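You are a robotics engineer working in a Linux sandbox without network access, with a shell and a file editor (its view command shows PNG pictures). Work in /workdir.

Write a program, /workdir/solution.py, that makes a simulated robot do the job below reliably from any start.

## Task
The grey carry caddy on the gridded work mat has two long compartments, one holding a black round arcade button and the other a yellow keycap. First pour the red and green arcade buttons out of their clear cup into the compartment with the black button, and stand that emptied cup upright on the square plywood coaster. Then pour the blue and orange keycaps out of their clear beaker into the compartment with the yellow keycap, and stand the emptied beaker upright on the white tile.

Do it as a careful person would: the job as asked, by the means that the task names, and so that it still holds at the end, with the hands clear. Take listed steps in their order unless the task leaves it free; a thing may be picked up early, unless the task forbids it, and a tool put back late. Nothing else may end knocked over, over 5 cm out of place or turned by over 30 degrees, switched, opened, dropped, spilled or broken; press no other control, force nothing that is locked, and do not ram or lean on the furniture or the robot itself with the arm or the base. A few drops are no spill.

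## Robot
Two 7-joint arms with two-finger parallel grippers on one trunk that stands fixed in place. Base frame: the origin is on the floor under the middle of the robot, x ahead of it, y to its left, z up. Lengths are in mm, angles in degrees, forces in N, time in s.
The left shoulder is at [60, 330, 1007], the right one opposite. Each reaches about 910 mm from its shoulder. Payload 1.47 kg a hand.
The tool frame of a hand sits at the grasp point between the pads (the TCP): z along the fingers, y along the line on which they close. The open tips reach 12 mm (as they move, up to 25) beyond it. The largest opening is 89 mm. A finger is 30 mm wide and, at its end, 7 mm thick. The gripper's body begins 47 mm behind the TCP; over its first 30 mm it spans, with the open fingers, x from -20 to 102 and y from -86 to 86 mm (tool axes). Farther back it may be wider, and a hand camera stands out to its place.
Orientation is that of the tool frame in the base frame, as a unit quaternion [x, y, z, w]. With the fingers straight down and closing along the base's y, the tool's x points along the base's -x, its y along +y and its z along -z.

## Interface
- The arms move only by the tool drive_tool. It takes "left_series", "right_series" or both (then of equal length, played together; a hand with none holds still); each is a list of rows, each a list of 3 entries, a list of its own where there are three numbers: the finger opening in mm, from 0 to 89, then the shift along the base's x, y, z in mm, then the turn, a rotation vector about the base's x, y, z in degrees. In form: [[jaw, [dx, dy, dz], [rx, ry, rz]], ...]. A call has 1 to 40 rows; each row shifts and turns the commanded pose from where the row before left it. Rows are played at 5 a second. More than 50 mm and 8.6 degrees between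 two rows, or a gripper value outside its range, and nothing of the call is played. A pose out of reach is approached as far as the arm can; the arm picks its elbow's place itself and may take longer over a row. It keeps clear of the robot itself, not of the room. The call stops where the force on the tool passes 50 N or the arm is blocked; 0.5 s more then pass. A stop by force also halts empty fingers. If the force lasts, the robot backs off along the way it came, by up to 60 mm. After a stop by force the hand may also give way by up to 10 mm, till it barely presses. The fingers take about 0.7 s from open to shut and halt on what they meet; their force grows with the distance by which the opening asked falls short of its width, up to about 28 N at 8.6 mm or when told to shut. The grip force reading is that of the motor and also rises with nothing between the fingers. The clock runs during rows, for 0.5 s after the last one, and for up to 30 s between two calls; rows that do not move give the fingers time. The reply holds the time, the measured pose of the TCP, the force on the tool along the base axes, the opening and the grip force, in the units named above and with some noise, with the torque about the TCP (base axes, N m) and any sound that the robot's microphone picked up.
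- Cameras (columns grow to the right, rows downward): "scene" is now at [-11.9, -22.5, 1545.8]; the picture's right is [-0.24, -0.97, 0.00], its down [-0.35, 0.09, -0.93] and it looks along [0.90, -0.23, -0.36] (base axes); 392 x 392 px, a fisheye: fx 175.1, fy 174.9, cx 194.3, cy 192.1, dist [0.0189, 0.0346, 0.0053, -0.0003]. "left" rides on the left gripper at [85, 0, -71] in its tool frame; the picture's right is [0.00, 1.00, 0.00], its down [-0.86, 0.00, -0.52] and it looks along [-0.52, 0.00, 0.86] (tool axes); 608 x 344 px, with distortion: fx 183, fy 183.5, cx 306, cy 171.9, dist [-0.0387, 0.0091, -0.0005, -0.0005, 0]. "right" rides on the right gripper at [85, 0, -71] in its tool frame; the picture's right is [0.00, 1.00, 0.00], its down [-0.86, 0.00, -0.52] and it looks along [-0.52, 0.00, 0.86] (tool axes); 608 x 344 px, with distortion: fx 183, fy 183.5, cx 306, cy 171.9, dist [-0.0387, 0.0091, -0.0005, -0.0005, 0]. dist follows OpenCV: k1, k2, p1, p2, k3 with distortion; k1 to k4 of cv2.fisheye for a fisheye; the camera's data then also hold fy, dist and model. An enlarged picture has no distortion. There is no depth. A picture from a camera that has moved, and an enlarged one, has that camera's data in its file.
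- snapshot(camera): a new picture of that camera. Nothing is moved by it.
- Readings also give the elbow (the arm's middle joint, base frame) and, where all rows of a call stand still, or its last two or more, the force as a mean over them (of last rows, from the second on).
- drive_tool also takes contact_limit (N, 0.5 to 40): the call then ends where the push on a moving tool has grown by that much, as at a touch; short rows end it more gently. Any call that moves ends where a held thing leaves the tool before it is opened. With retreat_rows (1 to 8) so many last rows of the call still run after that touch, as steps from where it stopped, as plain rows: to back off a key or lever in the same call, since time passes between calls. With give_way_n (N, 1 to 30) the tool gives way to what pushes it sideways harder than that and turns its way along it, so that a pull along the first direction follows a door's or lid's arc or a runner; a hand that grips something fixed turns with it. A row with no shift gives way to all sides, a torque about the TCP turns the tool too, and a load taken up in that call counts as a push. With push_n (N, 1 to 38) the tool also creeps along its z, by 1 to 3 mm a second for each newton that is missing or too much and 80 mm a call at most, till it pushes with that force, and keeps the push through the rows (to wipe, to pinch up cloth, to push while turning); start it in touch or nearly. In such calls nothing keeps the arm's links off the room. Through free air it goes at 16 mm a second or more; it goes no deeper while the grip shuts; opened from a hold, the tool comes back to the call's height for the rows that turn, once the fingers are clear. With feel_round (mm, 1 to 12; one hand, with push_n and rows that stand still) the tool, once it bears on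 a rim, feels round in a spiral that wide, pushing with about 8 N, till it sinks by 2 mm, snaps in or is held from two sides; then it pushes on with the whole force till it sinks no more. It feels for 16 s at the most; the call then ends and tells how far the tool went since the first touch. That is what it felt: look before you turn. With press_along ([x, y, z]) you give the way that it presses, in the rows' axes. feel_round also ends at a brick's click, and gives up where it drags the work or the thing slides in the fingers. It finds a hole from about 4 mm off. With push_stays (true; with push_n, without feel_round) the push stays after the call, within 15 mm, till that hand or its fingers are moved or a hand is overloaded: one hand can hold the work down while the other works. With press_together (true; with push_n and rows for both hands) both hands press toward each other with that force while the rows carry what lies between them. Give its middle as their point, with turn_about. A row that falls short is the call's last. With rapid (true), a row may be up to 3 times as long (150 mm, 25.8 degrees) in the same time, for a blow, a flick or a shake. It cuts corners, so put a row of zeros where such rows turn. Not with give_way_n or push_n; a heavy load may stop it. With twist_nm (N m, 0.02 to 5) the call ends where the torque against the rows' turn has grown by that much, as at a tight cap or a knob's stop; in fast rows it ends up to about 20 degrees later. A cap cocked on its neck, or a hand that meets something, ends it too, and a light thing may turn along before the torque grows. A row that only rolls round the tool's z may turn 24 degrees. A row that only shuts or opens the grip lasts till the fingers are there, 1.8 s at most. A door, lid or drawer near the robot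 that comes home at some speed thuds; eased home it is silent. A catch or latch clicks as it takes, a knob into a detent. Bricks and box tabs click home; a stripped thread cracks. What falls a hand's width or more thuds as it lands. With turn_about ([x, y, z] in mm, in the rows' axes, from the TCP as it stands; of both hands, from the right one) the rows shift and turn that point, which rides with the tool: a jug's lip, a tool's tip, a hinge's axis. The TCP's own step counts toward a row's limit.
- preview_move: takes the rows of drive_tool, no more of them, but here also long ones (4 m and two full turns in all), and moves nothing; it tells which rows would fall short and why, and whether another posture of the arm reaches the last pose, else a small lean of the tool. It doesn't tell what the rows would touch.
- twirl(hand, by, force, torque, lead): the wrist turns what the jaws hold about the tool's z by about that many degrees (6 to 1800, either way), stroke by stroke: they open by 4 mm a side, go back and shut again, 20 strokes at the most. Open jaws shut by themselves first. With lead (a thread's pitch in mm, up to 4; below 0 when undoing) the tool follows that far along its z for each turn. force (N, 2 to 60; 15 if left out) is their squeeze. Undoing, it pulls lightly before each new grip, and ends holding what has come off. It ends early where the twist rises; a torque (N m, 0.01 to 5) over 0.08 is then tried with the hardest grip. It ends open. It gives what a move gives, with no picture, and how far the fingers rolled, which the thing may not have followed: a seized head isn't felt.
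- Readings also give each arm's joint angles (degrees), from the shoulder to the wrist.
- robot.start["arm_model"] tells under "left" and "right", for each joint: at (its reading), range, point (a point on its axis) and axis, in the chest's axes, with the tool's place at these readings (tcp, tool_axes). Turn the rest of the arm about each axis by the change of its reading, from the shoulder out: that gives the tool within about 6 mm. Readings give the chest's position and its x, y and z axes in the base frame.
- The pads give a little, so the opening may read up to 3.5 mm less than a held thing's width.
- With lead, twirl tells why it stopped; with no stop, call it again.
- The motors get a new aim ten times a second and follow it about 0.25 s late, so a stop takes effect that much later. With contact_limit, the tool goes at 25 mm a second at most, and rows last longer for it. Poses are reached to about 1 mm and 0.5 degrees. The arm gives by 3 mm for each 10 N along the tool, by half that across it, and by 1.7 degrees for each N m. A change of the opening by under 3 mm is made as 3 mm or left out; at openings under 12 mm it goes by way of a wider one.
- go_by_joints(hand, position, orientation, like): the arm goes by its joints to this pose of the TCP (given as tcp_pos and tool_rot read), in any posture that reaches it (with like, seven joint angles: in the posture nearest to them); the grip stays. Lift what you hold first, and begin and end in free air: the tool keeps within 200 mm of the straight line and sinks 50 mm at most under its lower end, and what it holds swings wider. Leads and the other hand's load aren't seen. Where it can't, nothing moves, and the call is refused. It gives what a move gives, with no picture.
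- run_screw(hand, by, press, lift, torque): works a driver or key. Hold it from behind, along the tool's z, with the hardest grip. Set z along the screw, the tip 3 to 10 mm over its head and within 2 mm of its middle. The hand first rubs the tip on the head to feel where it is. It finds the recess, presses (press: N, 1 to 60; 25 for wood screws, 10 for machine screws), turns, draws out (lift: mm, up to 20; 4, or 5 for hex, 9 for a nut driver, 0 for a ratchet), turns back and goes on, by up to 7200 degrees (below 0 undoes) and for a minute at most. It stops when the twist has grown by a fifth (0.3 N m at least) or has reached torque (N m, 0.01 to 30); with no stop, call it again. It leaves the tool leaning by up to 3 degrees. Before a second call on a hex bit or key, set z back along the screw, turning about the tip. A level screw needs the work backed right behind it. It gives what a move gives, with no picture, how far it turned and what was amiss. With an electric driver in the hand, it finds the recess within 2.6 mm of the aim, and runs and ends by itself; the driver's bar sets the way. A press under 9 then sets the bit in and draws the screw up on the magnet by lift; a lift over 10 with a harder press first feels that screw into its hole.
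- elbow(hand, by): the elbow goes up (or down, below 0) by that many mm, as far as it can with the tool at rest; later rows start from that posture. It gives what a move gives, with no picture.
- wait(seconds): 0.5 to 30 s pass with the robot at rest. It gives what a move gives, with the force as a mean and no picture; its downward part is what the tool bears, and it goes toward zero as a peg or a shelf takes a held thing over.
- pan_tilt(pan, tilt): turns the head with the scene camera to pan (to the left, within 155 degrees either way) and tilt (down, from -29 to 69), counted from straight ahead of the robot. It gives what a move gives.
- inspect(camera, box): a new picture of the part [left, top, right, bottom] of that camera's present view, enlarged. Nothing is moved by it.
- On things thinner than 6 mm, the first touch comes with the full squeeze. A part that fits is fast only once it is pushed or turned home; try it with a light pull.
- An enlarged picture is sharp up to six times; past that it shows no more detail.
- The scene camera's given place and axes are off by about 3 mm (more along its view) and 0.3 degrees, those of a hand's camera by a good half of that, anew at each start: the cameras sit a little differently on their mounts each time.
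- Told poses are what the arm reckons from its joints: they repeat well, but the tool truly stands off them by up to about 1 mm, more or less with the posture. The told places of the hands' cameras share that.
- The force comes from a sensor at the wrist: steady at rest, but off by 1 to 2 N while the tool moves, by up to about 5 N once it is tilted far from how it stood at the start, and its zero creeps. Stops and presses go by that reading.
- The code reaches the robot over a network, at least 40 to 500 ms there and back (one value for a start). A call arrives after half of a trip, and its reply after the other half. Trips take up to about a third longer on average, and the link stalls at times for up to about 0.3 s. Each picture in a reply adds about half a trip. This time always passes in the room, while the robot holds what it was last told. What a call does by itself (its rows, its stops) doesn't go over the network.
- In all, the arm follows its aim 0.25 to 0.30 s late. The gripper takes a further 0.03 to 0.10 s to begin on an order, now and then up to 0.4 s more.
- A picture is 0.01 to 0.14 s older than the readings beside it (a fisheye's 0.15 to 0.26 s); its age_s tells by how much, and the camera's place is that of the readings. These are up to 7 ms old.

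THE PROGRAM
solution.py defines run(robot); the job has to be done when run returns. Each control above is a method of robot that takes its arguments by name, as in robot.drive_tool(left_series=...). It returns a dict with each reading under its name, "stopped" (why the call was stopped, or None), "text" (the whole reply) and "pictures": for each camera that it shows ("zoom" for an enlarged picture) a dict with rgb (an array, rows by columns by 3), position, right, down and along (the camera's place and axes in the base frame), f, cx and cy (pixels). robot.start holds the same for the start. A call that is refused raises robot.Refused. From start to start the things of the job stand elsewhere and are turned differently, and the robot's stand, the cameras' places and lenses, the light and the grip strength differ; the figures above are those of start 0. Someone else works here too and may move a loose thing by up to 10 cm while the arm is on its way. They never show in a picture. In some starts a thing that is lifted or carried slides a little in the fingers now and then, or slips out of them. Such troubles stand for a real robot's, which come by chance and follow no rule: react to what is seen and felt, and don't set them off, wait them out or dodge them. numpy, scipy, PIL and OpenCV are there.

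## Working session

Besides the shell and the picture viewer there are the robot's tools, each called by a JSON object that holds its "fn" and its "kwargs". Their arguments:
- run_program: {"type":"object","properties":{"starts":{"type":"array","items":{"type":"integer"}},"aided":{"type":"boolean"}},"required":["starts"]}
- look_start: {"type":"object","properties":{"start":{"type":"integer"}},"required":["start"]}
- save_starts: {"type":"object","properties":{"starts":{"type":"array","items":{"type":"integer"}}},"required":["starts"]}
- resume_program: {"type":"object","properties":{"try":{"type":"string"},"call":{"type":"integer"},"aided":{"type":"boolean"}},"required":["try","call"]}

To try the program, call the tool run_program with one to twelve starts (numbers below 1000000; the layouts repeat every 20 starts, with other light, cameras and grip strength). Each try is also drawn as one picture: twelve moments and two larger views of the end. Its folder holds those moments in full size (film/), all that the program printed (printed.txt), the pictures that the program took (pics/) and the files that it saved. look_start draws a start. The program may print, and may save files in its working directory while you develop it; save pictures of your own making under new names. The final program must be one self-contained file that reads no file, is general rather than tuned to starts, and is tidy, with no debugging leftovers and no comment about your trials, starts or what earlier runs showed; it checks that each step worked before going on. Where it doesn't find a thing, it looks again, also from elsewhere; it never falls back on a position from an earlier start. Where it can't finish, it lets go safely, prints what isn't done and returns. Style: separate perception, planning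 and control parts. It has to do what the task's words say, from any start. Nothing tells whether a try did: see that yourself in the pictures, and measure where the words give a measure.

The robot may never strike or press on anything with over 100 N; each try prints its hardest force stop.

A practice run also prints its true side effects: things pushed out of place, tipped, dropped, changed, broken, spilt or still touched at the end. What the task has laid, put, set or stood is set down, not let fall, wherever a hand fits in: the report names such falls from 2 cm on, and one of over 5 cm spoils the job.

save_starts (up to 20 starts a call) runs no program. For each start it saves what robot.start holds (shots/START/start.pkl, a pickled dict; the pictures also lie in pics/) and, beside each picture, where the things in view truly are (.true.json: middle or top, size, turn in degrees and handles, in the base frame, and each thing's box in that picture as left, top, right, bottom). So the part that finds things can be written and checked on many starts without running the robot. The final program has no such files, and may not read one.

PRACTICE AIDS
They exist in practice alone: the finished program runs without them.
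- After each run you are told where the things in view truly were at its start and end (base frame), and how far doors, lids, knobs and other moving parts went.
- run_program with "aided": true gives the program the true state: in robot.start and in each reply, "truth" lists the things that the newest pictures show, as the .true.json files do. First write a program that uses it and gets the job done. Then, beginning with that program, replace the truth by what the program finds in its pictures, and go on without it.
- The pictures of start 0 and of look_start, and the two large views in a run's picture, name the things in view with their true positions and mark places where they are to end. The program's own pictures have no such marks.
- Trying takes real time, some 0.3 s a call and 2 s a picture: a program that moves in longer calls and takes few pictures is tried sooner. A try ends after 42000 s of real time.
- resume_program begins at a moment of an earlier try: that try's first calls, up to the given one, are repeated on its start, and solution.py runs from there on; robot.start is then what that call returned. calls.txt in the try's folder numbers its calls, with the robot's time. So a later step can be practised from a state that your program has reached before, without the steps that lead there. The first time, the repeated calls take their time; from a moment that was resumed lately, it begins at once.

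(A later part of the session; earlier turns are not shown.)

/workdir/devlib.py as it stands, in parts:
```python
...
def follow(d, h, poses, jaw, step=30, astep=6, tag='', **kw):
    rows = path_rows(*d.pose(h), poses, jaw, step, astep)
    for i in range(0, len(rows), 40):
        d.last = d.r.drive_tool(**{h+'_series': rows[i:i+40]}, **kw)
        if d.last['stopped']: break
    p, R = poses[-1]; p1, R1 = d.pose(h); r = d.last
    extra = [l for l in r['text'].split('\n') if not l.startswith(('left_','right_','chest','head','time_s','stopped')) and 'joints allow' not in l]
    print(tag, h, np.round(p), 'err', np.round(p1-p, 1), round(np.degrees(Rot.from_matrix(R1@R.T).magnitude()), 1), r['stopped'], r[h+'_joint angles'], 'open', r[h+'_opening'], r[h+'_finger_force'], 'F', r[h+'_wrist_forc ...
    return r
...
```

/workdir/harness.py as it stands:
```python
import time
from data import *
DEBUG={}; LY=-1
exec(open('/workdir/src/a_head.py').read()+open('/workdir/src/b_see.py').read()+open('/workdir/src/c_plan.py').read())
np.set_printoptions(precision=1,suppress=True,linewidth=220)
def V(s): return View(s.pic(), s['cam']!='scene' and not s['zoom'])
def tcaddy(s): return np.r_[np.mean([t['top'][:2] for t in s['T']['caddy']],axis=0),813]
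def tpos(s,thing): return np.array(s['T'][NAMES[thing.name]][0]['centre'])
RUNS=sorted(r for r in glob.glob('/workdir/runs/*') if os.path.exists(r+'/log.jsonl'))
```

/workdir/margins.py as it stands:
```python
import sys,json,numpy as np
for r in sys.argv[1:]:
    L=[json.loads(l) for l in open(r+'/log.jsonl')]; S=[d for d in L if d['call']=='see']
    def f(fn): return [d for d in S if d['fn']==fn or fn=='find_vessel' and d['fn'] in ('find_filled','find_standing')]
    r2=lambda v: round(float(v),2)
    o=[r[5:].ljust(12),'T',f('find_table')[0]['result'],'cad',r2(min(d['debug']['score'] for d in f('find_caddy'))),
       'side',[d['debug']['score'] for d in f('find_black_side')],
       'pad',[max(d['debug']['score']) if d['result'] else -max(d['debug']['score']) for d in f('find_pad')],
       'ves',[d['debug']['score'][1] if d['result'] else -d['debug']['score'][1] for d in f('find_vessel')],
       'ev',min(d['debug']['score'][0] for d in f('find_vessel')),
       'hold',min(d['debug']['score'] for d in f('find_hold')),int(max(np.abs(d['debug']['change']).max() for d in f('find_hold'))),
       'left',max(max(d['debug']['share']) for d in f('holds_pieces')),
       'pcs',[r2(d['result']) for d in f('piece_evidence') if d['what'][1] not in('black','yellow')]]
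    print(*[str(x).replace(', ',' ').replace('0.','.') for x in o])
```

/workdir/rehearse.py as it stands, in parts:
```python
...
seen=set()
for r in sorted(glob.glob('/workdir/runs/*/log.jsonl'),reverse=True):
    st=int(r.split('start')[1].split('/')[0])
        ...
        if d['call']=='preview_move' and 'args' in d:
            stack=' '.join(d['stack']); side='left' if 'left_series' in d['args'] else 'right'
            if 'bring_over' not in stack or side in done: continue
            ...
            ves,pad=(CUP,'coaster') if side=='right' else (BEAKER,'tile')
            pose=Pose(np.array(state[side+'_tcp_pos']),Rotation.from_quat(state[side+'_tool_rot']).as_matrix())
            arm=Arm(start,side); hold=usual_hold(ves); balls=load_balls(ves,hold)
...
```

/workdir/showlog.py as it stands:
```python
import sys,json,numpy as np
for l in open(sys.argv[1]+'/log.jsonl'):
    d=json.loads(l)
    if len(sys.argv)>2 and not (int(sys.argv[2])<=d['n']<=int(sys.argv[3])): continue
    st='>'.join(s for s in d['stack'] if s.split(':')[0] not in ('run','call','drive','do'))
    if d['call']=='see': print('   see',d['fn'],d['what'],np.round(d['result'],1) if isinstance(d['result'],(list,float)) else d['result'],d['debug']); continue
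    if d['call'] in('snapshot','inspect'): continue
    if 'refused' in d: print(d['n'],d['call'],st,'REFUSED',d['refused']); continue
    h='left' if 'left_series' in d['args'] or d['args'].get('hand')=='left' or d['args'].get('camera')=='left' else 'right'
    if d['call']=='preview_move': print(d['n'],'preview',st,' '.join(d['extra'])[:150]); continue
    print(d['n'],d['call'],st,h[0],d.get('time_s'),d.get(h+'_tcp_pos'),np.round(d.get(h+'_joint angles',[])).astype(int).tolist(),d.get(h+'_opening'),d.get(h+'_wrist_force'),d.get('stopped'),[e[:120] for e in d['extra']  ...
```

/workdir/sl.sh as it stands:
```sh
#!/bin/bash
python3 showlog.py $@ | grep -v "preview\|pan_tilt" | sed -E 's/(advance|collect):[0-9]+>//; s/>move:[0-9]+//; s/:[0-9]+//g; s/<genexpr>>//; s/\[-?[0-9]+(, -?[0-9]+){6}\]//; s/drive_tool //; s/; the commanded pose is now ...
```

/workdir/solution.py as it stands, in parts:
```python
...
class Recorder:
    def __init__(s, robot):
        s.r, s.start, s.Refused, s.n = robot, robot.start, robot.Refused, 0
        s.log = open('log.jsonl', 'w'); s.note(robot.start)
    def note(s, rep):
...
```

{"fn": "run_program", "kwargs": {"starts": [95,0,2,5,6,8,11,13,18,21], "aided": true}}

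```text
start 95: the program ran to its end; ended at 232 s after 99 calls; force stops 0; side effects: none; picture: runs/031_start95/film.png
truly, at the start (base frame, mm): empty measuring cup middle [584.0, -330.0, 856.0], turned -90.0 degrees; caddy top [629.0, -109.0, 817.0], turned 0.0 degrees; arcade button middle [584.0, -317.0, 827.0], turned -90.0 degrees; arcade button middle [584.0, -343.0, 827.0], turned -90.0 degrees; plywood coaster middle [629.0, -435.0, 815.0], turned -89.0 degrees; lab beaker middle [597.0, 210.0, 860.0], turned 0.0 degrees; caddy top [629.0, 8.0, 817.0], turned 0.0 degrees; transfer tile middle [445.0, 253.0, 816.0], turned -81.0 degrees
truly, at the end (base frame, mm): empty measuring cup middle [633.0, -434.0, 861.0], turned -118.0 degrees; caddy top [629.0, -109.0, 817.0], turned 0.0 degrees; arcade button middle [479.0, -86.0, 827.0], turned -177.0 degrees; plywood coaster middle [629.0, -435.0, 815.0], turned -89.0 degrees; lab beaker middle [445.0, 253.0, 867.0], turned -6.0 degrees; caddy top [629.0, 8.0, 817.0], turned 0.0 degrees; keycap middle [507.0, 33.0, 822.0], turned 87.0 degrees; keycap middle [494.0, -20.0, 822.0], turned -106.0 degrees; transfer tile middle [445.0, 253.0, 816.0], turned -81.0 degrees
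truly, parts that move: wide cabinet first drawer slides from 0 (shut) to 317 (open) mm: 0 at the start, 0 to 0 on the way, 0 at the end; middle cabinet first drawer slides from 0 (shut) to 383 (open) mm: 0 at the start, 0 to 0 on the way, 0 at the end; middle cabinet second drawer slides from 0 (shut) to 383 (open) mm: -0 at the start, -0 to -0 on the way, -0 at the end

start 0: the program ran to its end; ended at 280 s after 105 calls; force stops 0; side effects: none; picture: runs/031_start0/film.png
truly, at the start (base frame, mm): empty measuring cup middle [766.0, -330.0, 856.0], turned -90.0 degrees; caddy top [811.0, -109.0, 817.0], turned 0.0 degrees; arcade button middle [766.0, -317.0, 827.0], turned -90.0 degrees; arcade button middle [766.0, -343.0, 827.0], turned -90.0 degrees; plywood coaster middle [645.0, -347.0, 815.0], turned -156.0 degrees; lab beaker middle [779.0, 210.0, 860.0], turned 0.0 degrees; caddy top [811.0, 8.0, 817.0], turned 0.0 degrees; transfer tile middle [727.0, 345.0, 816.0], turned 161.0 degrees
truly, at the end (base frame, mm): empty measuring cup middle [649.0, -347.0, 861.0], turned -91.0 degrees; caddy top [811.0, -109.0, 817.0], turned 0.0 degrees; arcade button middle [665.0, -101.0, 827.0], turned -138.0 degrees; arcade button middle [816.0, -104.0, 827.0], turned -34.0 degrees; plywood coaster middle [645.0, -347.0, 815.0], turned -156.0 degrees; lab beaker middle [727.0, 343.0, 867.0], turned 11.0 degrees; caddy top [811.0, 8.0, 817.0], turned 0.0 degrees; keycap middle [665.0, 21.0, 822.0], turned -148.0 degrees; keycap middle [697.0, -3.0, 822.0], turned -70.0 degrees; transfer tile middle [727.0, 345.0, 816.0], turned 161.0 degrees
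truly, parts that move: wide cabinet first drawer slides from 0 (shut) to 317 (open) mm: 0 at the start, 0 to 0 on the way, 0 at the end; middle cabinet first drawer slides from 0 (shut) to 383 (open) mm: 0 at the start, 0 to 0 on the way, 0 at the end; middle cabinet second drawer slides from 0 (shut) to 383 (open) mm: -0 at the start, -0 to -0 on the way, -0 at the end

start 2: the program ran to its end; ended at 268 s after 216 calls; force stops 0; side effects: beaker tipped; beaker is still touched; beaker was dropped, not set down; picture: runs/031_start2/film.png
truly, at the start (base frame, mm): empty measuring cup middle [655.0, -469.0, 856.0], turned -90.0 degrees; caddy top [700.0, -248.0, 817.0], turned 0.0 degrees; arcade button middle [655.0, -456.0, 827.0], turned -90.0 degrees; arcade button middle [655.0, -482.0, 827.0], turned -90.0 degrees; plywood coaster middle [520.0, -633.0, 815.0], turned -49.0 degrees; lab beaker middle [668.0, 71.0, 860.0], turned 0.0 degrees; caddy top [700.0, -131.0, 817.0], turned 0.0 degrees; transfer tile middle [529.0, 51.0, 816.0], turned -98.0 degrees
truly, at the end (base frame, mm): empty measuring cup middle [524.0, -634.0, 861.0], turned -126.0 degrees; caddy top [700.0, -248.0, 817.0], turned 0.0 degrees; arcade button middle [660.0, -212.0, 827.0], turned 158.0 degrees; arcade button middle [630.0, -235.0, 827.0], turned 171.0 degrees; plywood coaster middle [520.0, -633.0, 815.0], turned -49.0 degrees; lab beaker middle [750.0, 88.0, 909.0], turned -73.0 degrees; caddy top [700.0, -131.0, 817.0], turned 0.0 degrees; keycap middle [823.0, 84.0, 818.0], turned 169.0 degrees; transfer tile middle [529.0, 51.0, 816.0], turned -98.0 degrees; gridded work mat middle [785.0, -124.0, 811.0], turned -90.0 degrees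; carry caddy middle [700.0, -189.0, 918.0], turned 0.0 degrees; arcade button middle [800.0, -248.0, 827.0], turned -90.0 degrees; middle cabinet first drawer middle [697.0, 400.0, 595.0], slid to 0.0 (shut 0.0, open 383.0)
truly, parts that move: end cabinet first drawer slides from 0 (shut) to 383 (open) mm: 0 at the start, 0 to 0 on the way, 0 at the end; wide cabinet first drawer slides from 0 (shut) to 317 (open) mm: 0 at the start, 0 to 0 on the way, 0 at the end; middle cabinet first drawer slides from 0 (shut) to 383 (open) mm: 0 at the start, 0 to 0 on the way, 0 at the end
Trying again, because the beaker is no longer between the fingers.
Trying again, because there is no free way for the left hand.
Trying again, because there is no free way for the left hand.
Trying again, because there is no free way for the left hand.
Trying again, because there is no free way for the left hand.
Trying again, because there is no free way for the left hand.
Trying again, because there is no free way for the left hand.
Trying again, because there is no free way for the left hand.
Trying again, because there is no free way for the left hand.
Trying again, because there is no free way for the left hand.
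Trying again, because there is no free way for the left hand.
Trying again, because there is no free way for the left hand.
Giving up, because there is no free way for the left hand.
The left hand stays where it is, because there is no free way for the left hand.
Not done: pouring the beaker into the compartment with the yellow piece.
Not done: standing the beaker on the tile.

start 5: the program ran to its end; ended at 219 s after 99 calls; force stops 0; side effects: none; picture: runs/031_start5/film.png
truly, at the start (base frame, mm): empty measuring cup middle [575.0, -280.0, 856.0], turned -90.0 degrees; caddy top [620.0, -59.0, 817.0], turned 0.0 degrees; arcade button middle [575.0, -267.0, 827.0], turned -90.0 degrees; arcade button middle [575.0, -293.0, 827.0], turned -90.0 degrees; plywood coaster middle [450.0, -276.0, 815.0], turned -75.0 degrees; lab beaker middle [588.0, 260.0, 860.0], turned 0.0 degrees; caddy top [620.0, 58.0, 817.0], turned 0.0 degrees; transfer tile middle [518.0, 381.0, 816.0], turned -120.0 degrees
truly, at the end (base frame, mm): empty measuring cup middle [449.0, -273.0, 861.0], turned -50.0 degrees; caddy top [620.0, -59.0, 817.0], turned 0.0 degrees; arcade button middle [495.0, -91.0, 827.0], turned 45.0 degrees; arcade button middle [512.0, -28.0, 827.0], turned 105.0 degrees; plywood coaster middle [450.0, -276.0, 815.0], turned -75.0 degrees; lab beaker middle [519.0, 381.0, 867.0], turned 21.0 degrees; caddy top [620.0, 58.0, 817.0], turned 0.0 degrees; keycap middle [491.0, 90.0, 822.0], turned -55.0 degrees; keycap middle [498.0, 32.0, 822.0], turned 5.0 degrees; transfer tile middle [518.0, 381.0, 816.0], turned -120.0 degrees
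truly, parts that move: wide cabinet first drawer slides from 0 (shut) to 317 (open) mm: 0 at the start, 0 to 0 on the way, 0 at the end; middle cabinet first drawer slides from 0 (shut) to 383 (open) mm: 0 at the start, 0 to 0 on the way, 0 at the end; middle cabinet second drawer slides from 0 (shut) to 383 (open) mm: -0 at the start, -0 to -0 on the way, -0 at the end

start 6: the program ran to its end; ended at 461 s after 303 calls; force stops 0; side effects: none; picture: runs/031_start6/film.png
truly, at the start (base frame, mm): empty measuring cup middle [575.0, -280.0, 856.0], turned -90.0 degrees; caddy top [620.0, -59.0, 817.0], turned 0.0 degrees; arcade button middle [575.0, -267.0, 827.0], turned -90.0 degrees; arcade button middle [575.0, -293.0, 827.0], turned -90.0 degrees; plywood coaster middle [444.0, -316.0, 815.0], turned -170.0 degrees; lab beaker middle [588.0, 260.0, 860.0], turned 0.0 degrees; caddy top [620.0, 58.0, 817.0], turned 0.0 degrees; transfer tile middle [448.0, 249.0, 816.0], turned -168.0 degrees
truly, at the end (base frame, mm): empty measuring cup middle [622.0, -57.0, 860.0], turned -51.0 degrees; caddy top [620.0, -59.0, 817.0], turned 0.0 degrees; plywood coaster middle [444.0, -316.0, 815.0], turned -170.0 degrees; lab beaker middle [588.0, 260.0, 860.0], turned 0.0 degrees; caddy top [620.0, 58.0, 817.0], turned 0.0 degrees; transfer tile middle [448.0, 249.0, 816.0], turned -168.0 degrees
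truly, parts that move: wide cabinet first drawer slides from 0 (shut) to 317 (open) mm: 0 at the start, 0 to 0 on the way, 0 at the end
Trying again, because the cup is no longer between the fingers.
Trying again, because there is no free way for the right hand.
Trying again, because there is no free way for the right hand.
Trying again, because there is no free way for the right hand.
Trying again, because there is no free way for the right hand.
Trying again, because there is no free way for the right hand.
Trying again, because there is no free way for the right hand.
Trying again, because there is no free way for the right hand.
Trying again, because there is no free way for the right hand.
Trying again, because there is no free way for the right hand.
Trying again, because there is no free way for the right hand.
Trying again, because there is no free way for the right hand.
Giving up, because there is no free way for the right hand.
Not done: pouring the cup into the compartment with the black piece.
Not done: standing the cup on the coaster.
Not done: pouring the beaker into the compartment with the yellow piece.
Not done: standing the beaker on the tile.

start 8: the program ran to its end; ended at 228 s after 99 calls; force stops 0; side effects: none; picture: runs/031_start8/film.png
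truly, at the start (base frame, mm): empty measuring cup middle [655.0, -225.0, 856.0], turned -90.0 degrees; caddy top [700.0, -4.0, 817.0], turned 0.0 degrees; arcade button middle [655.0, -212.0, 827.0], turned -90.0 degrees; arcade button middle [655.0, -238.0, 827.0], turned -90.0 degrees; plywood coaster middle [550.0, -178.0, 815.0], turned -91.0 degrees; lab beaker middle [668.0, 315.0, 860.0], turned 0.0 degrees; caddy top [700.0, 113.0, 817.0], turned 0.0 degrees; transfer tile middle [550.0, 462.0, 816.0], turned -55.0 degrees
truly, at the end (base frame, mm): empty measuring cup middle [554.0, -174.0, 861.0], turned -91.0 degrees; caddy top [700.0, -4.0, 817.0], turned 0.0 degrees; arcade button middle [552.0, 10.0, 827.0], turned 127.0 degrees; plywood coaster middle [550.0, -178.0, 815.0], turned -90.0 degrees; lab beaker middle [550.0, 460.0, 867.0], turned 26.0 degrees; caddy top [700.0, 113.0, 817.0], turned 0.0 degrees; keycap middle [591.0, 86.0, 822.0], turned 96.0 degrees; keycap middle [559.0, 104.0, 822.0], turned -104.0 degrees; transfer tile middle [550.0, 462.0, 816.0], turned -55.0 degrees
truly, parts that move: wide cabinet first drawer slides from 0 (shut) to 317 (open) mm: 0 at the start, 0 to 0 on the way, 0 at the end; middle cabinet first drawer slides from 0 (shut) to 383 (open) mm: 0 at the start, 0 to 0 on the way, 0 at the end; middle cabinet second drawer slides from 0 (shut) to 383 (open) mm: -0 at the start, -0 to -0 on the way, -0 at the end

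start 11: the program ran to its end; ended at 268 s after 99 calls; force stops 0; side effects: none; picture: runs/031_start11/film.png
truly, at the start (base frame, mm): empty measuring cup middle [705.0, -459.0, 856.0], turned -90.0 degrees; caddy top [750.0, -238.0, 817.0], turned 0.0 degrees; arcade button middle [705.0, -446.0, 827.0], turned -90.0 degrees; arcade button middle [705.0, -472.0, 827.0], turned -90.0 degrees; plywood coaster middle [595.0, -553.0, 815.0], turned -116.0 degrees; lab beaker middle [718.0, 81.0, 860.0], turned 0.0 degrees; caddy top [750.0, -121.0, 817.0], turned 0.0 degrees; transfer tile middle [698.0, 243.0, 816.0], turned 67.0 degrees
truly, at the end (base frame, mm): empty measuring cup middle [598.0, -552.0, 861.0], turned -101.0 degrees; caddy top [750.0, -238.0, 817.0], turned 0.0 degrees; arcade button middle [879.0, -263.0, 827.0], turned 47.0 degrees; arcade button middle [751.0, -202.0, 827.0], turned 141.0 degrees; plywood coaster middle [595.0, -553.0, 815.0], turned -116.0 degrees; lab beaker middle [698.0, 242.0, 867.0], turned 11.0 degrees; caddy top [750.0, -121.0, 817.0], turned 0.0 degrees; keycap middle [696.0, -81.0, 822.0], turned 89.0 degrees; keycap middle [644.0, -135.0, 822.0], turned 65.0 degrees; transfer tile middle [698.0, 243.0, 816.0], turned 67.0 degrees
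truly, parts that move: end cabinet first drawer slides from 0 (shut) to 383 (open) mm: 0 at the start, 0 to 0 on the way, 0 at the end; wide cabinet first drawer slides from 0 (shut) to 317 (open) mm: 0 at the start, 0 to 0 on the way, 0 at the end; middle cabinet first drawer slides from 0 (shut) to 383 (open) mm: 0 at the start, 0 to 0 on the way, 0 at the end; middle cabinet second drawer slides from 0 (shut) to 383 (open) mm: -0 at the start, -0 to -0 on the way, -0 at the end

start 13: the program ran to its end; ended at 255 s after 99 calls; force stops 0; side effects: none; picture: runs/031_start13/film.png
truly, at the start (base frame, mm): empty measuring cup middle [697.0, -280.0, 856.0], turned -90.0 degrees; caddy top [742.0, -59.0, 817.0], turned 0.0 degrees; arcade button middle [697.0, -267.0, 827.0], turned -90.0 degrees; arcade button middle [697.0, -293.0, 827.0], turned -90.0 degrees; plywood coaster middle [563.0, -426.0, 815.0], turned 16.0 degrees; lab beaker middle [710.0, 260.0, 860.0], turned 0.0 degrees; caddy top [742.0, 58.0, 817.0], turned 0.0 degrees; transfer tile middle [725.0, 455.0, 816.0], turned 38.0 degrees
truly, at the end (base frame, mm): empty measuring cup middle [564.0, -425.0, 861.0], turned -115.0 degrees; caddy top [742.0, -59.0, 817.0], turned 0.0 degrees; arcade button middle [603.0, -73.0, 827.0], turned -163.0 degrees; plywood coaster middle [563.0, -426.0, 815.0], turned 16.0 degrees; lab beaker middle [726.0, 453.0, 867.0], turned 18.0 degrees; caddy top [742.0, 58.0, 817.0], turned 0.0 degrees; keycap middle [608.0, 30.0, 826.0], turned 36.0 degrees; keycap middle [686.0, 16.0, 826.0], turned -56.0 degrees; transfer tile middle [725.0, 455.0, 816.0], turned 38.0 degrees
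truly, parts that move: wide cabinet first drawer slides from 0 (shut) to 317 (open) mm: 0 at the start, 0 to 0 on the way, 0 at the end; middle cabinet first drawer slides from 0 (shut) to 383 (open) mm: 0 at the start, 0 to 0 on the way, 0 at the end; middle cabinet second drawer slides from 0 (shut) to 383 (open) mm: -0 at the start, -0 to -0 on the way, -0 at the end

start 18: the program ran to its end; ended at 226 s after 99 calls; force stops 0; side effects: none; picture: runs/031_start18/film.png
truly, at the start (base frame, mm): empty measuring cup middle [655.0, -183.0, 856.0], turned -90.0 degrees; caddy top [700.0, 39.0, 817.0], turned 0.0 degrees; plywood coaster middle [515.0, -253.0, 815.0], turned -98.0 degrees; lab beaker middle [668.0, 357.0, 860.0], turned 0.0 degrees; caddy top [700.0, 156.0, 817.0], turned 0.0 degrees; transfer tile middle [693.0, 490.0, 816.0], turned -110.0 degrees
truly, at the end (base frame, mm): empty measuring cup middle [519.0, -251.0, 861.0], turned -95.0 degrees; caddy top [700.0, 39.0, 817.0], turned 0.0 degrees; arcade button middle [558.0, 15.0, 827.0], turned 124.0 degrees; arcade button middle [587.0, 24.0, 827.0], turned 114.0 degrees; plywood coaster middle [515.0, -253.0, 815.0], turned -98.0 degrees; lab beaker middle [691.0, 489.0, 867.0], turned 29.0 degrees; caddy top [700.0, 156.0, 817.0], turned 0.0 degrees; keycap middle [552.0, 124.0, 822.0], turned -8.0 degrees; keycap middle [600.0, 129.0, 826.0], turned -96.0 degrees; transfer tile middle [693.0, 490.0, 816.0], turned -110.0 degrees
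truly, parts that move: wide cabinet first drawer slides from 0 (shut) to 317 (open) mm: 0 at the start, 0 to 0 on the way, 0 at the end; middle cabinet first drawer slides from 0 (shut) to 383 (open) mm: 0 at the start, 0 to 0 on the way, 0 at the end; middle cabinet second drawer slides from 0 (shut) to 383 (open) mm: -0 at the start, -0 to -0 on the way, -0 at the end

start 21: the program ran to its end; ended at 737 s after 333 calls; force stops 0; side effects: none; picture: runs/031_start21/film.png
truly, at the start (base frame, mm): empty measuring cup middle [617.0, -330.0, 856.0], turned -90.0 degrees; caddy top [662.0, -109.0, 817.0], turned 0.0 degrees; arcade button middle [617.0, -317.0, 827.0], turned -90.0 degrees; arcade button middle [617.0, -343.0, 827.0], turned -90.0 degrees; plywood coaster middle [582.0, -444.0, 815.0], turned 79.0 degrees; lab beaker middle [630.0, 210.0, 860.0], turned 0.0 degrees; caddy top [662.0, 8.0, 817.0], turned 0.0 degrees; transfer tile middle [521.0, 352.0, 816.0], turned 137.0 degrees
truly, at the end (base frame, mm): empty measuring cup middle [582.0, -444.0, 861.0], turned 164.0 degrees; caddy top [662.0, -108.0, 817.0], turned 0.0 degrees; arcade button middle [567.0, -90.0, 827.0], turned 12.0 degrees; arcade button middle [556.0, -116.0, 827.0], turned -142.0 degrees; plywood coaster middle [582.0, -444.0, 815.0], turned 79.0 degrees; lab beaker middle [527.0, 350.0, 867.0], turned 19.0 degrees; caddy top [662.0, 9.0, 817.0], turned 0.0 degrees; keycap middle [559.0, 48.0, 822.0], turned 176.0 degrees; keycap middle [540.0, -29.0, 826.0], turned 108.0 degrees; transfer tile middle [521.0, 352.0, 816.0], turned 137.0 degrees
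truly, parts that move: wide cabinet first drawer slides from 0 (shut) to 317 (open) mm: 0 at the start, 0 to 0 on the way, 0 at the end; middle cabinet first drawer slides from 0 (shut) to 383 (open) mm: 0 at the start, 0 to 0 on the way, 0 at the end; middle cabinet second drawer slides from 0 (shut) to 383 (open) mm: -0 at the start, -0 to -0 on the way, -0 at the end
Trying again, because the cup is no longer between the fingers.
Trying again, because the cup has slid too far in the fingers.
Trying again, because the cup is no longer between the fingers.
Trying again, because the cup is no longer between the fingers.
```

```bash
cd /workdir && cat > slips.py <<'E'
import json,glob,numpy as np
tot=0;n=0
for r in sorted(glob.glob('/workdir/runs/*/log.jsonl')):
    L=[json.loads(l) for l in open(r)]; t0=None; held=0
    src=open(r.replace('log.jsonl','solution.py')).read()
    for d in L:
        if d['call']=='see' or 'time_s' not in d: continue
        st='>'.join(s.split(':')[0] for s in d['stack'])
        if 'grip>' in st: t0=d['time_s']
        if 'left the tool' in (d.get('stopped') or ''):
            side='left' if 'left_series' in d['args'] else 'right'
            print(r[14:-10].ljust(12),side.ljust(5),st.split('advance>')[-1][:48].ljust(48),'since grip',round(d['time_s']-(t0 or 0),1),'tcp',np.round(d[side+'_tcp_pos']),'row',d['stopped'][15:18],'of',d['args'][side+'_series'],'F',d[side+'_wrist_force'],[e for e in d['extra'] if 'heard' in e])
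E
python slips.py; ./sl.sh runs/031_start2 | cut -c1-190 | grep -v "close_views\|find_caddy" | sed -n '/^7[0-9] /,$p' | head -50
```

```text
010_start26  left  pour>bring_over>carry>follow>move                since grip 4.7 tcp [ 587.  263. 1034.] row 5 ( of 14 F [0.6, 0.0, 3.0] []
012_start53  right stand><genexpr>>hover_over>follow>move           since grip 37.9 tcp [ 559. -370. 1017.] row 13  of 18 F [-0.1, 0.0, 0.2] ['heard: thud']
013_start52  left  run>collect>pour>bring_over>carry>follow>move    since grip 9.1 tcp [ 692.   19. 1065.] row 8 ( of 8 F [0.6, -0.3, -0.1] ['heard: thud']
014_start53  right stand><genexpr>>hover_over>follow>move           since grip 38.4 tcp [ 570. -401.  902.] row 20  of 20 F [0.4, 0.5, -0.2] []
017_start62  left  pour>bring_over>carry>follow>move                since grip 4.1 tcp [ 678.   14. 1026.] row 4 ( of 4 F [-0.1, -0.2, -0.4] ['heard: thud']
019_start14  right run>_run>topple>follow>move                      since grip 42.1 tcp [ 637. -505.  970.] row 14  of 18 F [-0.6, 0.1, 0.1] ['heard: thud']
026_start102 right stand><genexpr>>hover_over>follow>move           since grip 63.0 tcp [ 521. -621.  908.] row 20  of 20 F [0.1, -0.2, 0.5] []
026_start102 right pick_up>retrieve>stand_up>follow>move            since grip 1.8 tcp [ 613. -612.  902.] row 5 ( of 6 F [0.3, 0.0, 0.4] []
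026_start102 right stand><genexpr>>hover_over>follow>move           since grip 8.1 tcp [ 652. -499.  947.] row 6 ( of 14 F [0.9, -0.2, -0.2] []
031_start2   left  pour>bring_over>carry>follow>move                since grip 5.6 tcp [ 668.   73. 1046.] row 4 ( of 4 F [1.2, 0.8, 0.5] ['heard: thud']
031_start21  right stand><genexpr>>hover_over>follow>move           since grip 49.0 tcp [ 580. -422.  915.] row 19  of 19 F [0.7, -0.1, 0.0] []
031_start21  right run>run>do>recover>withdraw>follow>move          since grip 5.3 tcp [ 608. -338.  955.] row 5 ( of 5 F [0.8, -0.1, -0.6] []
031_start21  right pick_up>retrieve>stand_up>follow>move            since grip 1.7 tcp [ 525. -363.  911.] row 6 ( of 6 F [0.1, -0.2, -0.3] []
031_start6   right pour>tip>follow>move                             since grip 41.1 tcp [ 622.  -68. 1040.] row 28  of 29 F [-0.3, 0.8, 0.0] ['heard: thud']
```

```bash
cd /workdir && ./sl.sh runs/031_start6 | cut -c1-190 | grep -v "close_views\|find_caddy" | sed -n 14,40p; python margins.py runs/031_start{95,0,5,8,11,13,18} | cut -c1-130
```

```text
   see find_black_side [] -1 {'score': -1.73}
12 pick_up>approach>follow r 41.2 [517.0, -336.1, 948.7]  88.8 [-0.3, 0.4, 0.3]
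   see find_filled ['cup'] [ 573. -279.  811.] {'score': [1.0, 0.51]}
14 pick_up>approach>feel_way>follow r 44.3 [542.9, -309.0, 914.4]  88.8 [-0.1, 0.6, 0.1]
   see find_filled ['cup'] [ 574. -279.  811.] {'score': [1.0, 0.46]}
16 pick_up>approach>feel_way>follow r 47.6 [570.9, -281.5, 875.5]  88.8 [-0.5, 0.4, 0.6]
   see find_filled ['cup'] [ 575. -279.  811.] {'score': [1.0, 0.4]}
18 pick_up>grip>set_jaw r 49.4 [570.8, -281.9, 875.8]  73.6 [0.1, 0.0, 1.1]
19 pick_up>follow r 51.1 [570.1, -282.1, 915.7]  73.6 [-0.5, 0.9, -0.3]
   see find_hold ['cup'] [45.4  1.  47.4] {'score': 0.47, 'change': [3.0, 1.0, -1.0, 0.0]}
22 pour>bring_over>carry>follow r 55.1 [570.2, -282.0, 1039.6]  73.6 [-0.2, 0.6, -0.1]
   see find_hold ['cup'] [45.2  1.  46.7] {'score': 0.44, 'change': [2.0, 1.0, -1.0, 1.0]}
27 pour>bring_over>carry>follow r 65.9 [621.9, -69.4, 1039.1]  73.6 [-0.1, 0.4, -0.3]
   see find_hold ['cup'] [46.2  1.  44.7] {'score': 0.4, 'change': [3.0, 1.0, -3.0, 1.0]}
32 pour>tip>follow r 81.7 [584.2, -75.0, 1001.8]  73.6 [-0.6, 1.8, 1.8] None ['heard: thud, thud']
33 pour>tip>follow r 82.7 [579.4, -76.6, 1001.8]  73.6 [-0.7, 1.9, 1.9]
34 wait pour>tip r 84.3 [579.4, -76.3, 1001.8]  73.6 [-0.9, 2.3, 1.7]
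35 pour>tip>follow r 90.5 [621.8, -68.5, 1039.6]  58.0 [-0.3, 0.8, 0.0] stopped in row 28 (right hand): the held thing left the tool ['heard: thud']
36 recover>withdraw>let_go>set_jaw r 92.1 [621.9, -68.8, 1039.5]  88.8 [-0.3, 0.8, -0.1]
37 recover>withdraw>let_go r 94.3 [576.0, -131.7, 1110.0]  88.8 [0.0, 1.0, 0.3]
38 recover>withdraw>park r 95.3 [576.3, -132.0, 1141.6]  88.8 [-0.2, 0.8, 0.1]
39 go_by_joints recover>withdraw>park>go_by_joints r 97.1 [500.1, -380.6, 1201.9]  88.8 [-0.4, 0.2, -0.2]
   see find_standing ['cup'] [619.5 -59.7 811. ] {'score': [1.0, 0.47], 'each': [0.59, 0.58, 0.41, 0.29]}
60 pick_up>retrieve>park r 124.1 [626.4, -135.1, 1141.9]  88.8 [0.6, -0.1, -0.5]
61 go_by_joints pick_up>retrieve>park>go_by_joints r 126.3 [499.6, -380.2, 1202.1]  88.8 [0.0, 0.1, -0.4]
   see find_standing ['cup'] [619.5 -58.7 811. ] {'score': [1.0, 0.48], 'each': [0.58, 0.56, 0.46, 0.31]}
82 pick_up>retrieve>park r 154.7 [602.0, -125.5, 1142.1]  88.8 [-0.3, 0.5, -0.4]
031_start95  T 814.0 cad .63 side [-1.58] pad [.71 .72 .67 .38 .56 .7 .56] ves [.59 .35 .49 .42 .36 .34 .44 .44 .48 .47 .49] ev 1.
031_start0   T 811.0 cad .38 side [-1.56] pad [.69 .77 .68 .45 .54 .71 .42] ves [.52 .41 .47 .49 .38 .42 .56 .58 .55 .54 .43] ev 1
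031_start5   T 813.0 cad .57 side [-1.57] pad [.76 .79 .56 .54 .45 .71 .52] ves [.55 .37 .45 .41 .34 .41 .46 .52 .52 .54 .45] ev 1
031_start8   T 812.0 cad .52 side [-1.58] pad [.73 .67 .56 .48 .53 .65 .61] ves [.55 .43 .49 .44 .38 .44 .48 .49 .49 .43 .46] ev 1
031_start11  T 813.0 cad .49 side [-.99] pad [.72 .71 .59 .41 .48 .66 .6] ves [.54 .42 .42 .4 .4 .38 .48 .52 .52 .42 .48] ev 1.0 h
031_start13  T 813.0 cad .62 side [-1.81] pad [.76 .64 .57 .36 .52 .68 .52] ves [.55 .34 .47 .43 .38 .41 .52 .55 .49 .5 .45] ev 1.
031_start18  T 813.0 cad .53 side [-1.83] pad [.67 .71 .57 .52 .55 .69 .53] ves [.52 .36 .49 .46 .4 .47 .5 .51 .54 .44 .48] ev 1.0
```

```bash
cd /workdir && ./sl.sh runs/031_start2 | cut -c1-190 | grep -v "close_views\|find_caddy" | tail -32 | head -24; grep preview_move runs/031_start2/log.jsonl | tail -3 | python -c "
import sys,json
for l in sys.stdin:
    d=json.loads(l); print(d['n'],[s.split(':')[0] for s in d['stack']][-3:],str(d.get('extra') or d.get('refused'))[:600])"; ls runs/031_start2/pics/*.png | xargs -n1 basename | tail -42 | head -24| tr '\n' ' '
```

```text
   see find_standing ['cup'] [ 528. -635.  817.] {'score': [1.0, 0.38], 'each': [0.38]}
45 park r 120.8 [437.2, -627.5, 1141.9]  88.8 [-0.8, -1.1, -1.1]
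46 go_by_joints park>go_by_joints r 122.5 [499.9, -379.6, 1202.3]  88.8 [-1.2, 0.1, 0.3]
48 missing_pieces>look_into>follow r 128.2 [552.8, -233.9, 1108.6]  88.8 [-0.6, -0.6, -0.5]
51 missing_pieces>look_into>park r 129.5 [552.3, -233.9, 1142.3]  88.8 [-0.5, -0.8, -0.2]
52 go_by_joints missing_pieces>look_into>park>go_by_joints r 132.3 [500.0, -380.5, 1202.1]  88.8 [-0.5, 0.3, 0.0]
   see piece_evidence [-1, 'red'] 0.5 {}
   see piece_evidence [-1, 'green'] 0.6 {}
54 pick_up>approach>follow l 136.3 [624.1, 130.4, 960.2]  88.8 [0.8, 0.5, 0.4]
   see find_filled ['beaker'] [669.  71. 812.] {'score': [1.0, 0.48]}
56 pick_up>approach>feel_way>follow l 139.1 [642.8, 105.1, 925.8]  88.8 [1.2, 1.0, 0.5]
   see find_filled ['beaker'] [670.  69. 812.] {'score': [1.0, 0.56]}
58 pick_up>approach>feel_way>follow l 142.2 [667.4, 72.8, 886.3]  88.8 [1.0, 0.8, 0.6]
   see find_filled ['beaker'] [670.  69. 812.] {'score': [1.0, 0.52]}
60 pick_up>grip>set_jaw l 143.9 [667.5, 72.8, 886.6]  69.5 [1.2, 0.8, 1.1]
61 pick_up>follow l 145.5 [667.3, 72.4, 926.1]  69.5 [1.1, 0.6, -0.7]
   see find_hold ['beaker'] [47.4 -1.  52.6] {'score': 0.58, 'change': [-3.0, -1.0, -2.0, 1.0]}
64 pour>bring_over>carry>follow l 149.5 [667.9, 72.6, 1046.5]  52.7 [1.2, 0.8, 0.5] stopped in row 4 (left hand): the held thing left the tool ['heard: thud']
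65 recover>withdraw>let_go>set_jaw l 151.1 [668.0, 72.7, 1046.4]  88.8 [1.1, 0.9, 0.2]
66 recover>withdraw>let_go l 153.1 [622.8, 132.6, 1120.9]  88.8 [1.0, 1.0, 0.5]
67 recover>withdraw>park l 153.9 [623.3, 132.7, 1141.7]  88.8 [0.7, 0.8, 0.4]
68 go_by_joints recover>withdraw>park>go_by_joints l 155.6 [500.1, 380.1, 1202.4]  88.8 [0.8, 0.8, 0.5]
   see find_standing ['beaker'] None {'score': [1.0, 0.16], 'each': [0.11, 0.3, 0.11, 0.12]}
   see find_lying ['beaker'] [702.6  77.3 847. ] {'score': [1.0, 0.53], 'both': [0.53, 0.43], 'az': 10.0}
214 ['run', 'withdraw', 'reachable'] ['left hand would fall short: row 1 (row 1: the arm is stretched; short by 48.0 mm and 0.0 degrees; another posture of the arm reaches the last pose)']
215 ['run', 'withdraw', 'reachable'] ['left hand would fall short: row 1 (row 1: the arm is stretched; short by 48.0 mm and 0.0 degrees; another posture of the arm reaches the last pose)']
216 ['run', 'withdraw', 'reachable'] ['left hand would fall short: row 1 (row 1: the arm is stretched; short by 48.0 mm and 0.0 degrees; another posture of the arm reaches the last pose)']
005_left.png 008_right.png 010_right.png 013_zoom.png 017_right.png 020_right.png 022_right.png 026_right.png 029_right.png 032_zoom.png 033_left.png 036_right.png 038_zoom.png 039_left.png 046_right.png 050_right.png 056_right.png 063_right.png 064_zoom.png 070_left.png 072_left.png 074_left.png 078_left.png 087_zoom.png 
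```

View /workdir/runs/031_start2/film.png

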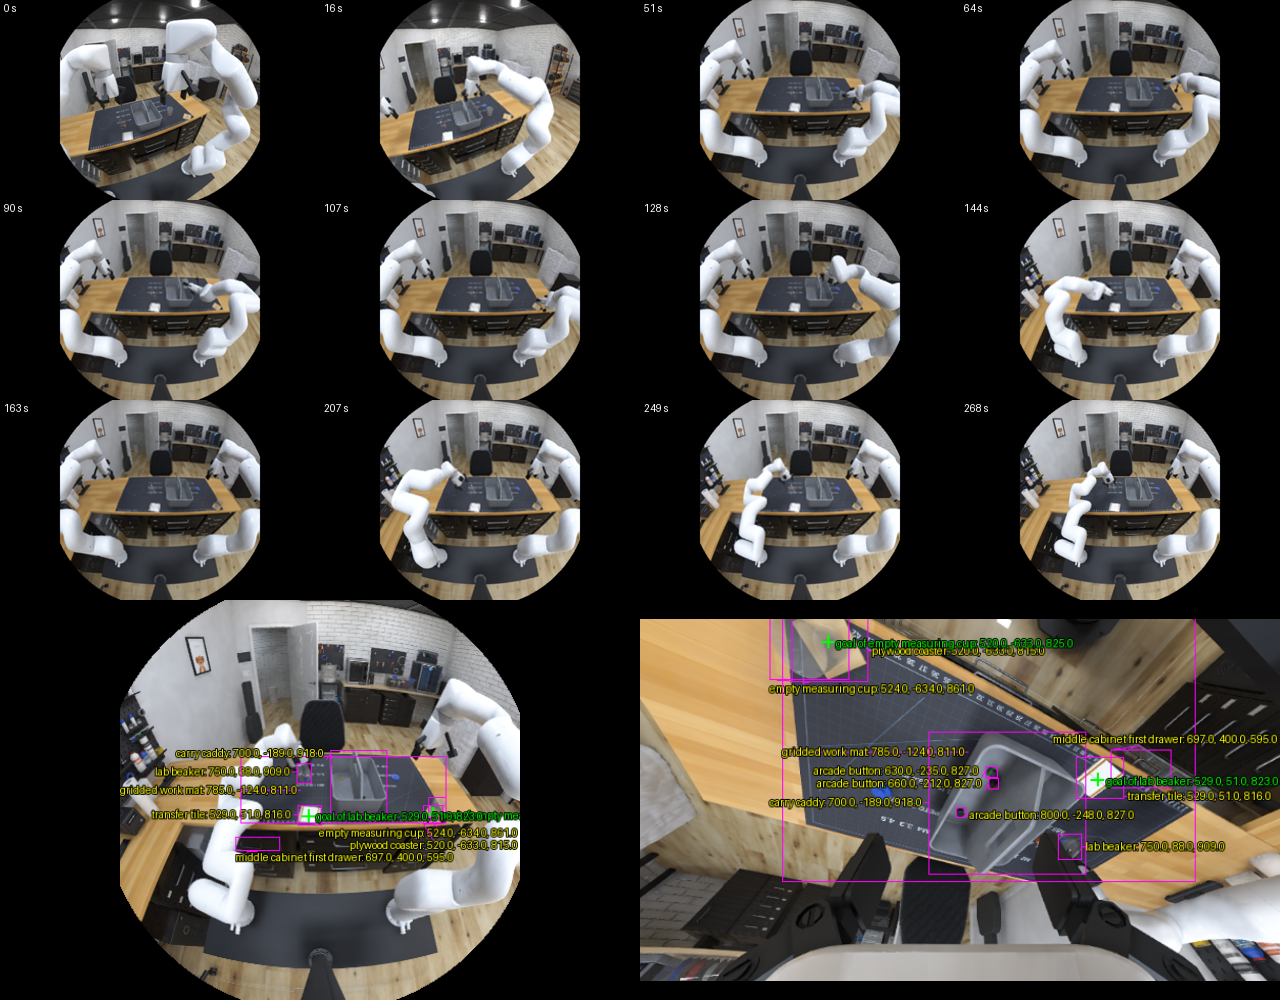

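```bash
cd /workdir && python showlog.py runs/031_start2 2>&1 | grep -v "close_views" | tail -5 | cut -c1-200; cat > /tmp/p2.py <<'E'
import sys,pickle; sys.path.insert(0,'/workdir')
from harness import *
L=[json.loads(l) for l in open('/workdir/runs/031_start2/log.jsonl')]
state={}
for d in L:
    st='>'.join(s.split(':')[0] for s in d['stack'])
    if d['call']=='see' and d['fn']=='find_lying': print(d)
    if 'stand_up' in st and d['call']!='see': print(d['n'],d['call'],st[-40:],d.get('left_tcp_pos'),d.get('left_joint angles'),str(d.get('extra'))[:150])
E
python /tmp/p2.py
```

```text
212 preview withdraw:1350>reachable:973 left hand would fall short: row 1 (row 1: the arm is stretched; short by 48.0 mm and 0.0 degrees; another posture of the arm reaches the last pose)
213 preview withdraw:1350>reachable:973 left hand would fall short: row 1 (row 1: the arm is stretched; short by 48.0 mm and 0.0 degrees; another posture of the arm reaches the last pose)
214 preview withdraw:1350>reachable:973 left hand would fall short: row 1 (row 1: the arm is stretched; short by 48.0 mm and 0.0 degrees; another posture of the arm reaches the last pose)
215 preview withdraw:1350>reachable:973 left hand would fall short: row 1 (row 1: the arm is stretched; short by 48.0 mm and 0.0 degrees; another posture of the arm reaches the last pose)
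216 preview withdraw:1350>reachable:973 left hand would fall short: row 1 (row 1: the arm is stretched; short by 48.0 mm and 0.0 degrees; another posture of the arm reaches the last pose)
{'n': 88, 'call': 'see', 'fn': 'find_lying', 'what': ['beaker'], 'result': [702.5519998388094, 77.28668875070697, 847.0000934728274], 'debug': {'score': [1.0, 0.53], 'both': [0.53, 0.43], 'az': 10.0}, 'stack': [], 'args': {}}
{'n': 104, 'call': 'see', 'fn': 'find_lying', 'what': ['beaker'], 'result': [702.5519998388094, 78.78668875070697, 849.0000934728274], 'debug': {'score': [1.0, 0.52], 'both': [0.52, 0.43], 'az': 10.0}, 'stack': [], 'args': {}}
107 drive_tool trieve>stand_up>centre_wrist>follow>move [500.4, 379.8, 1201.7] [-1.4, -9.6, -7.0, 90.8, 4.3, 89.9, 1.4] []
108 preview_move ance>pick_up>retrieve>stand_up>reachable None None ['every row is in reach']
109 drive_tool ce>pick_up>retrieve>stand_up>follow>move [763.9, 123.7, 956.2] [10.1, 60.5, 3.7, 29.9, 13.2, 82.2, 21.0] []
110 drive_tool p>retrieve>stand_up>feel_way>follow>move [770.6, 93.0, 854.5] [12.4, 64.5, 3.9, 39.2, 13.5, 68.8, 19.5] []
111 drive_tool e>pick_up>retrieve>stand_up>grip>set_jaw [770.7, 92.8, 854.8] [12.4, 64.6, 3.9, 38.9, 13.4, 69.0, 19.5] []
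112 drive_tool ce>pick_up>retrieve>stand_up>follow>move [769.9, 93.7, 914.8] [12.6, 70.4, 5.0, 18.7, 11.3, 82.4, 23.5] []
113 preview_move _up>retrieve>stand_up>withdraw>reachable None None ['left hand would fall short: row 1 (row 1: the arm is stretched; short by 48.0 mm and 0.0 degrees; another posture of the arm reaches the last pose)'
114 preview_move _up>retrieve>stand_up>withdraw>reachable None None ['left hand would fall short: row 1 (row 1: the arm is stretched; short by 48.0 mm and 0.0 degrees; another posture of the arm reaches the last pose)'
115 preview_move _up>retrieve>stand_up>withdraw>reachable None None ['left hand would fall short: row 1 (row 1: the arm is stretched; short by 48.0 mm and 0.0 degrees; another posture of the arm reaches the last pose)'
116 preview_move _up>retrieve>stand_up>withdraw>reachable None None ['left hand would fall short: row 1 (row 1: the arm is stretched; short by 48.0 mm and 0.0 degrees; another posture of the arm reaches the last pose)'
117 preview_move _up>retrieve>stand_up>withdraw>reachable None None ['left hand would fall short: row 1 (row 1: the arm is stretched; short by 48.0 mm and 0.0 degrees; another posture of the arm reaches the last pose)'
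118 preview_move _up>retrieve>stand_up>withdraw>reachable None None ['left hand would fall short: row 1 (row 1: the arm is stretched; short by 48.0 mm and 0.0 degrees; another posture of the arm reaches the last pose)'
119 preview_move _up>retrieve>stand_up>withdraw>reachable None None ['left hand would fall short: row 1 (row 1: the arm is stretched; short by 48.0 mm and 0.0 degrees; another posture of the arm reaches the last pose)'
120 preview_move _up>retrieve>stand_up>withdraw>reachable None None ['left hand would fall short: row 1 (row 1: the arm is stretched; short by 48.0 mm and 0.0 degrees; another posture of the arm reaches the last pose)'
```

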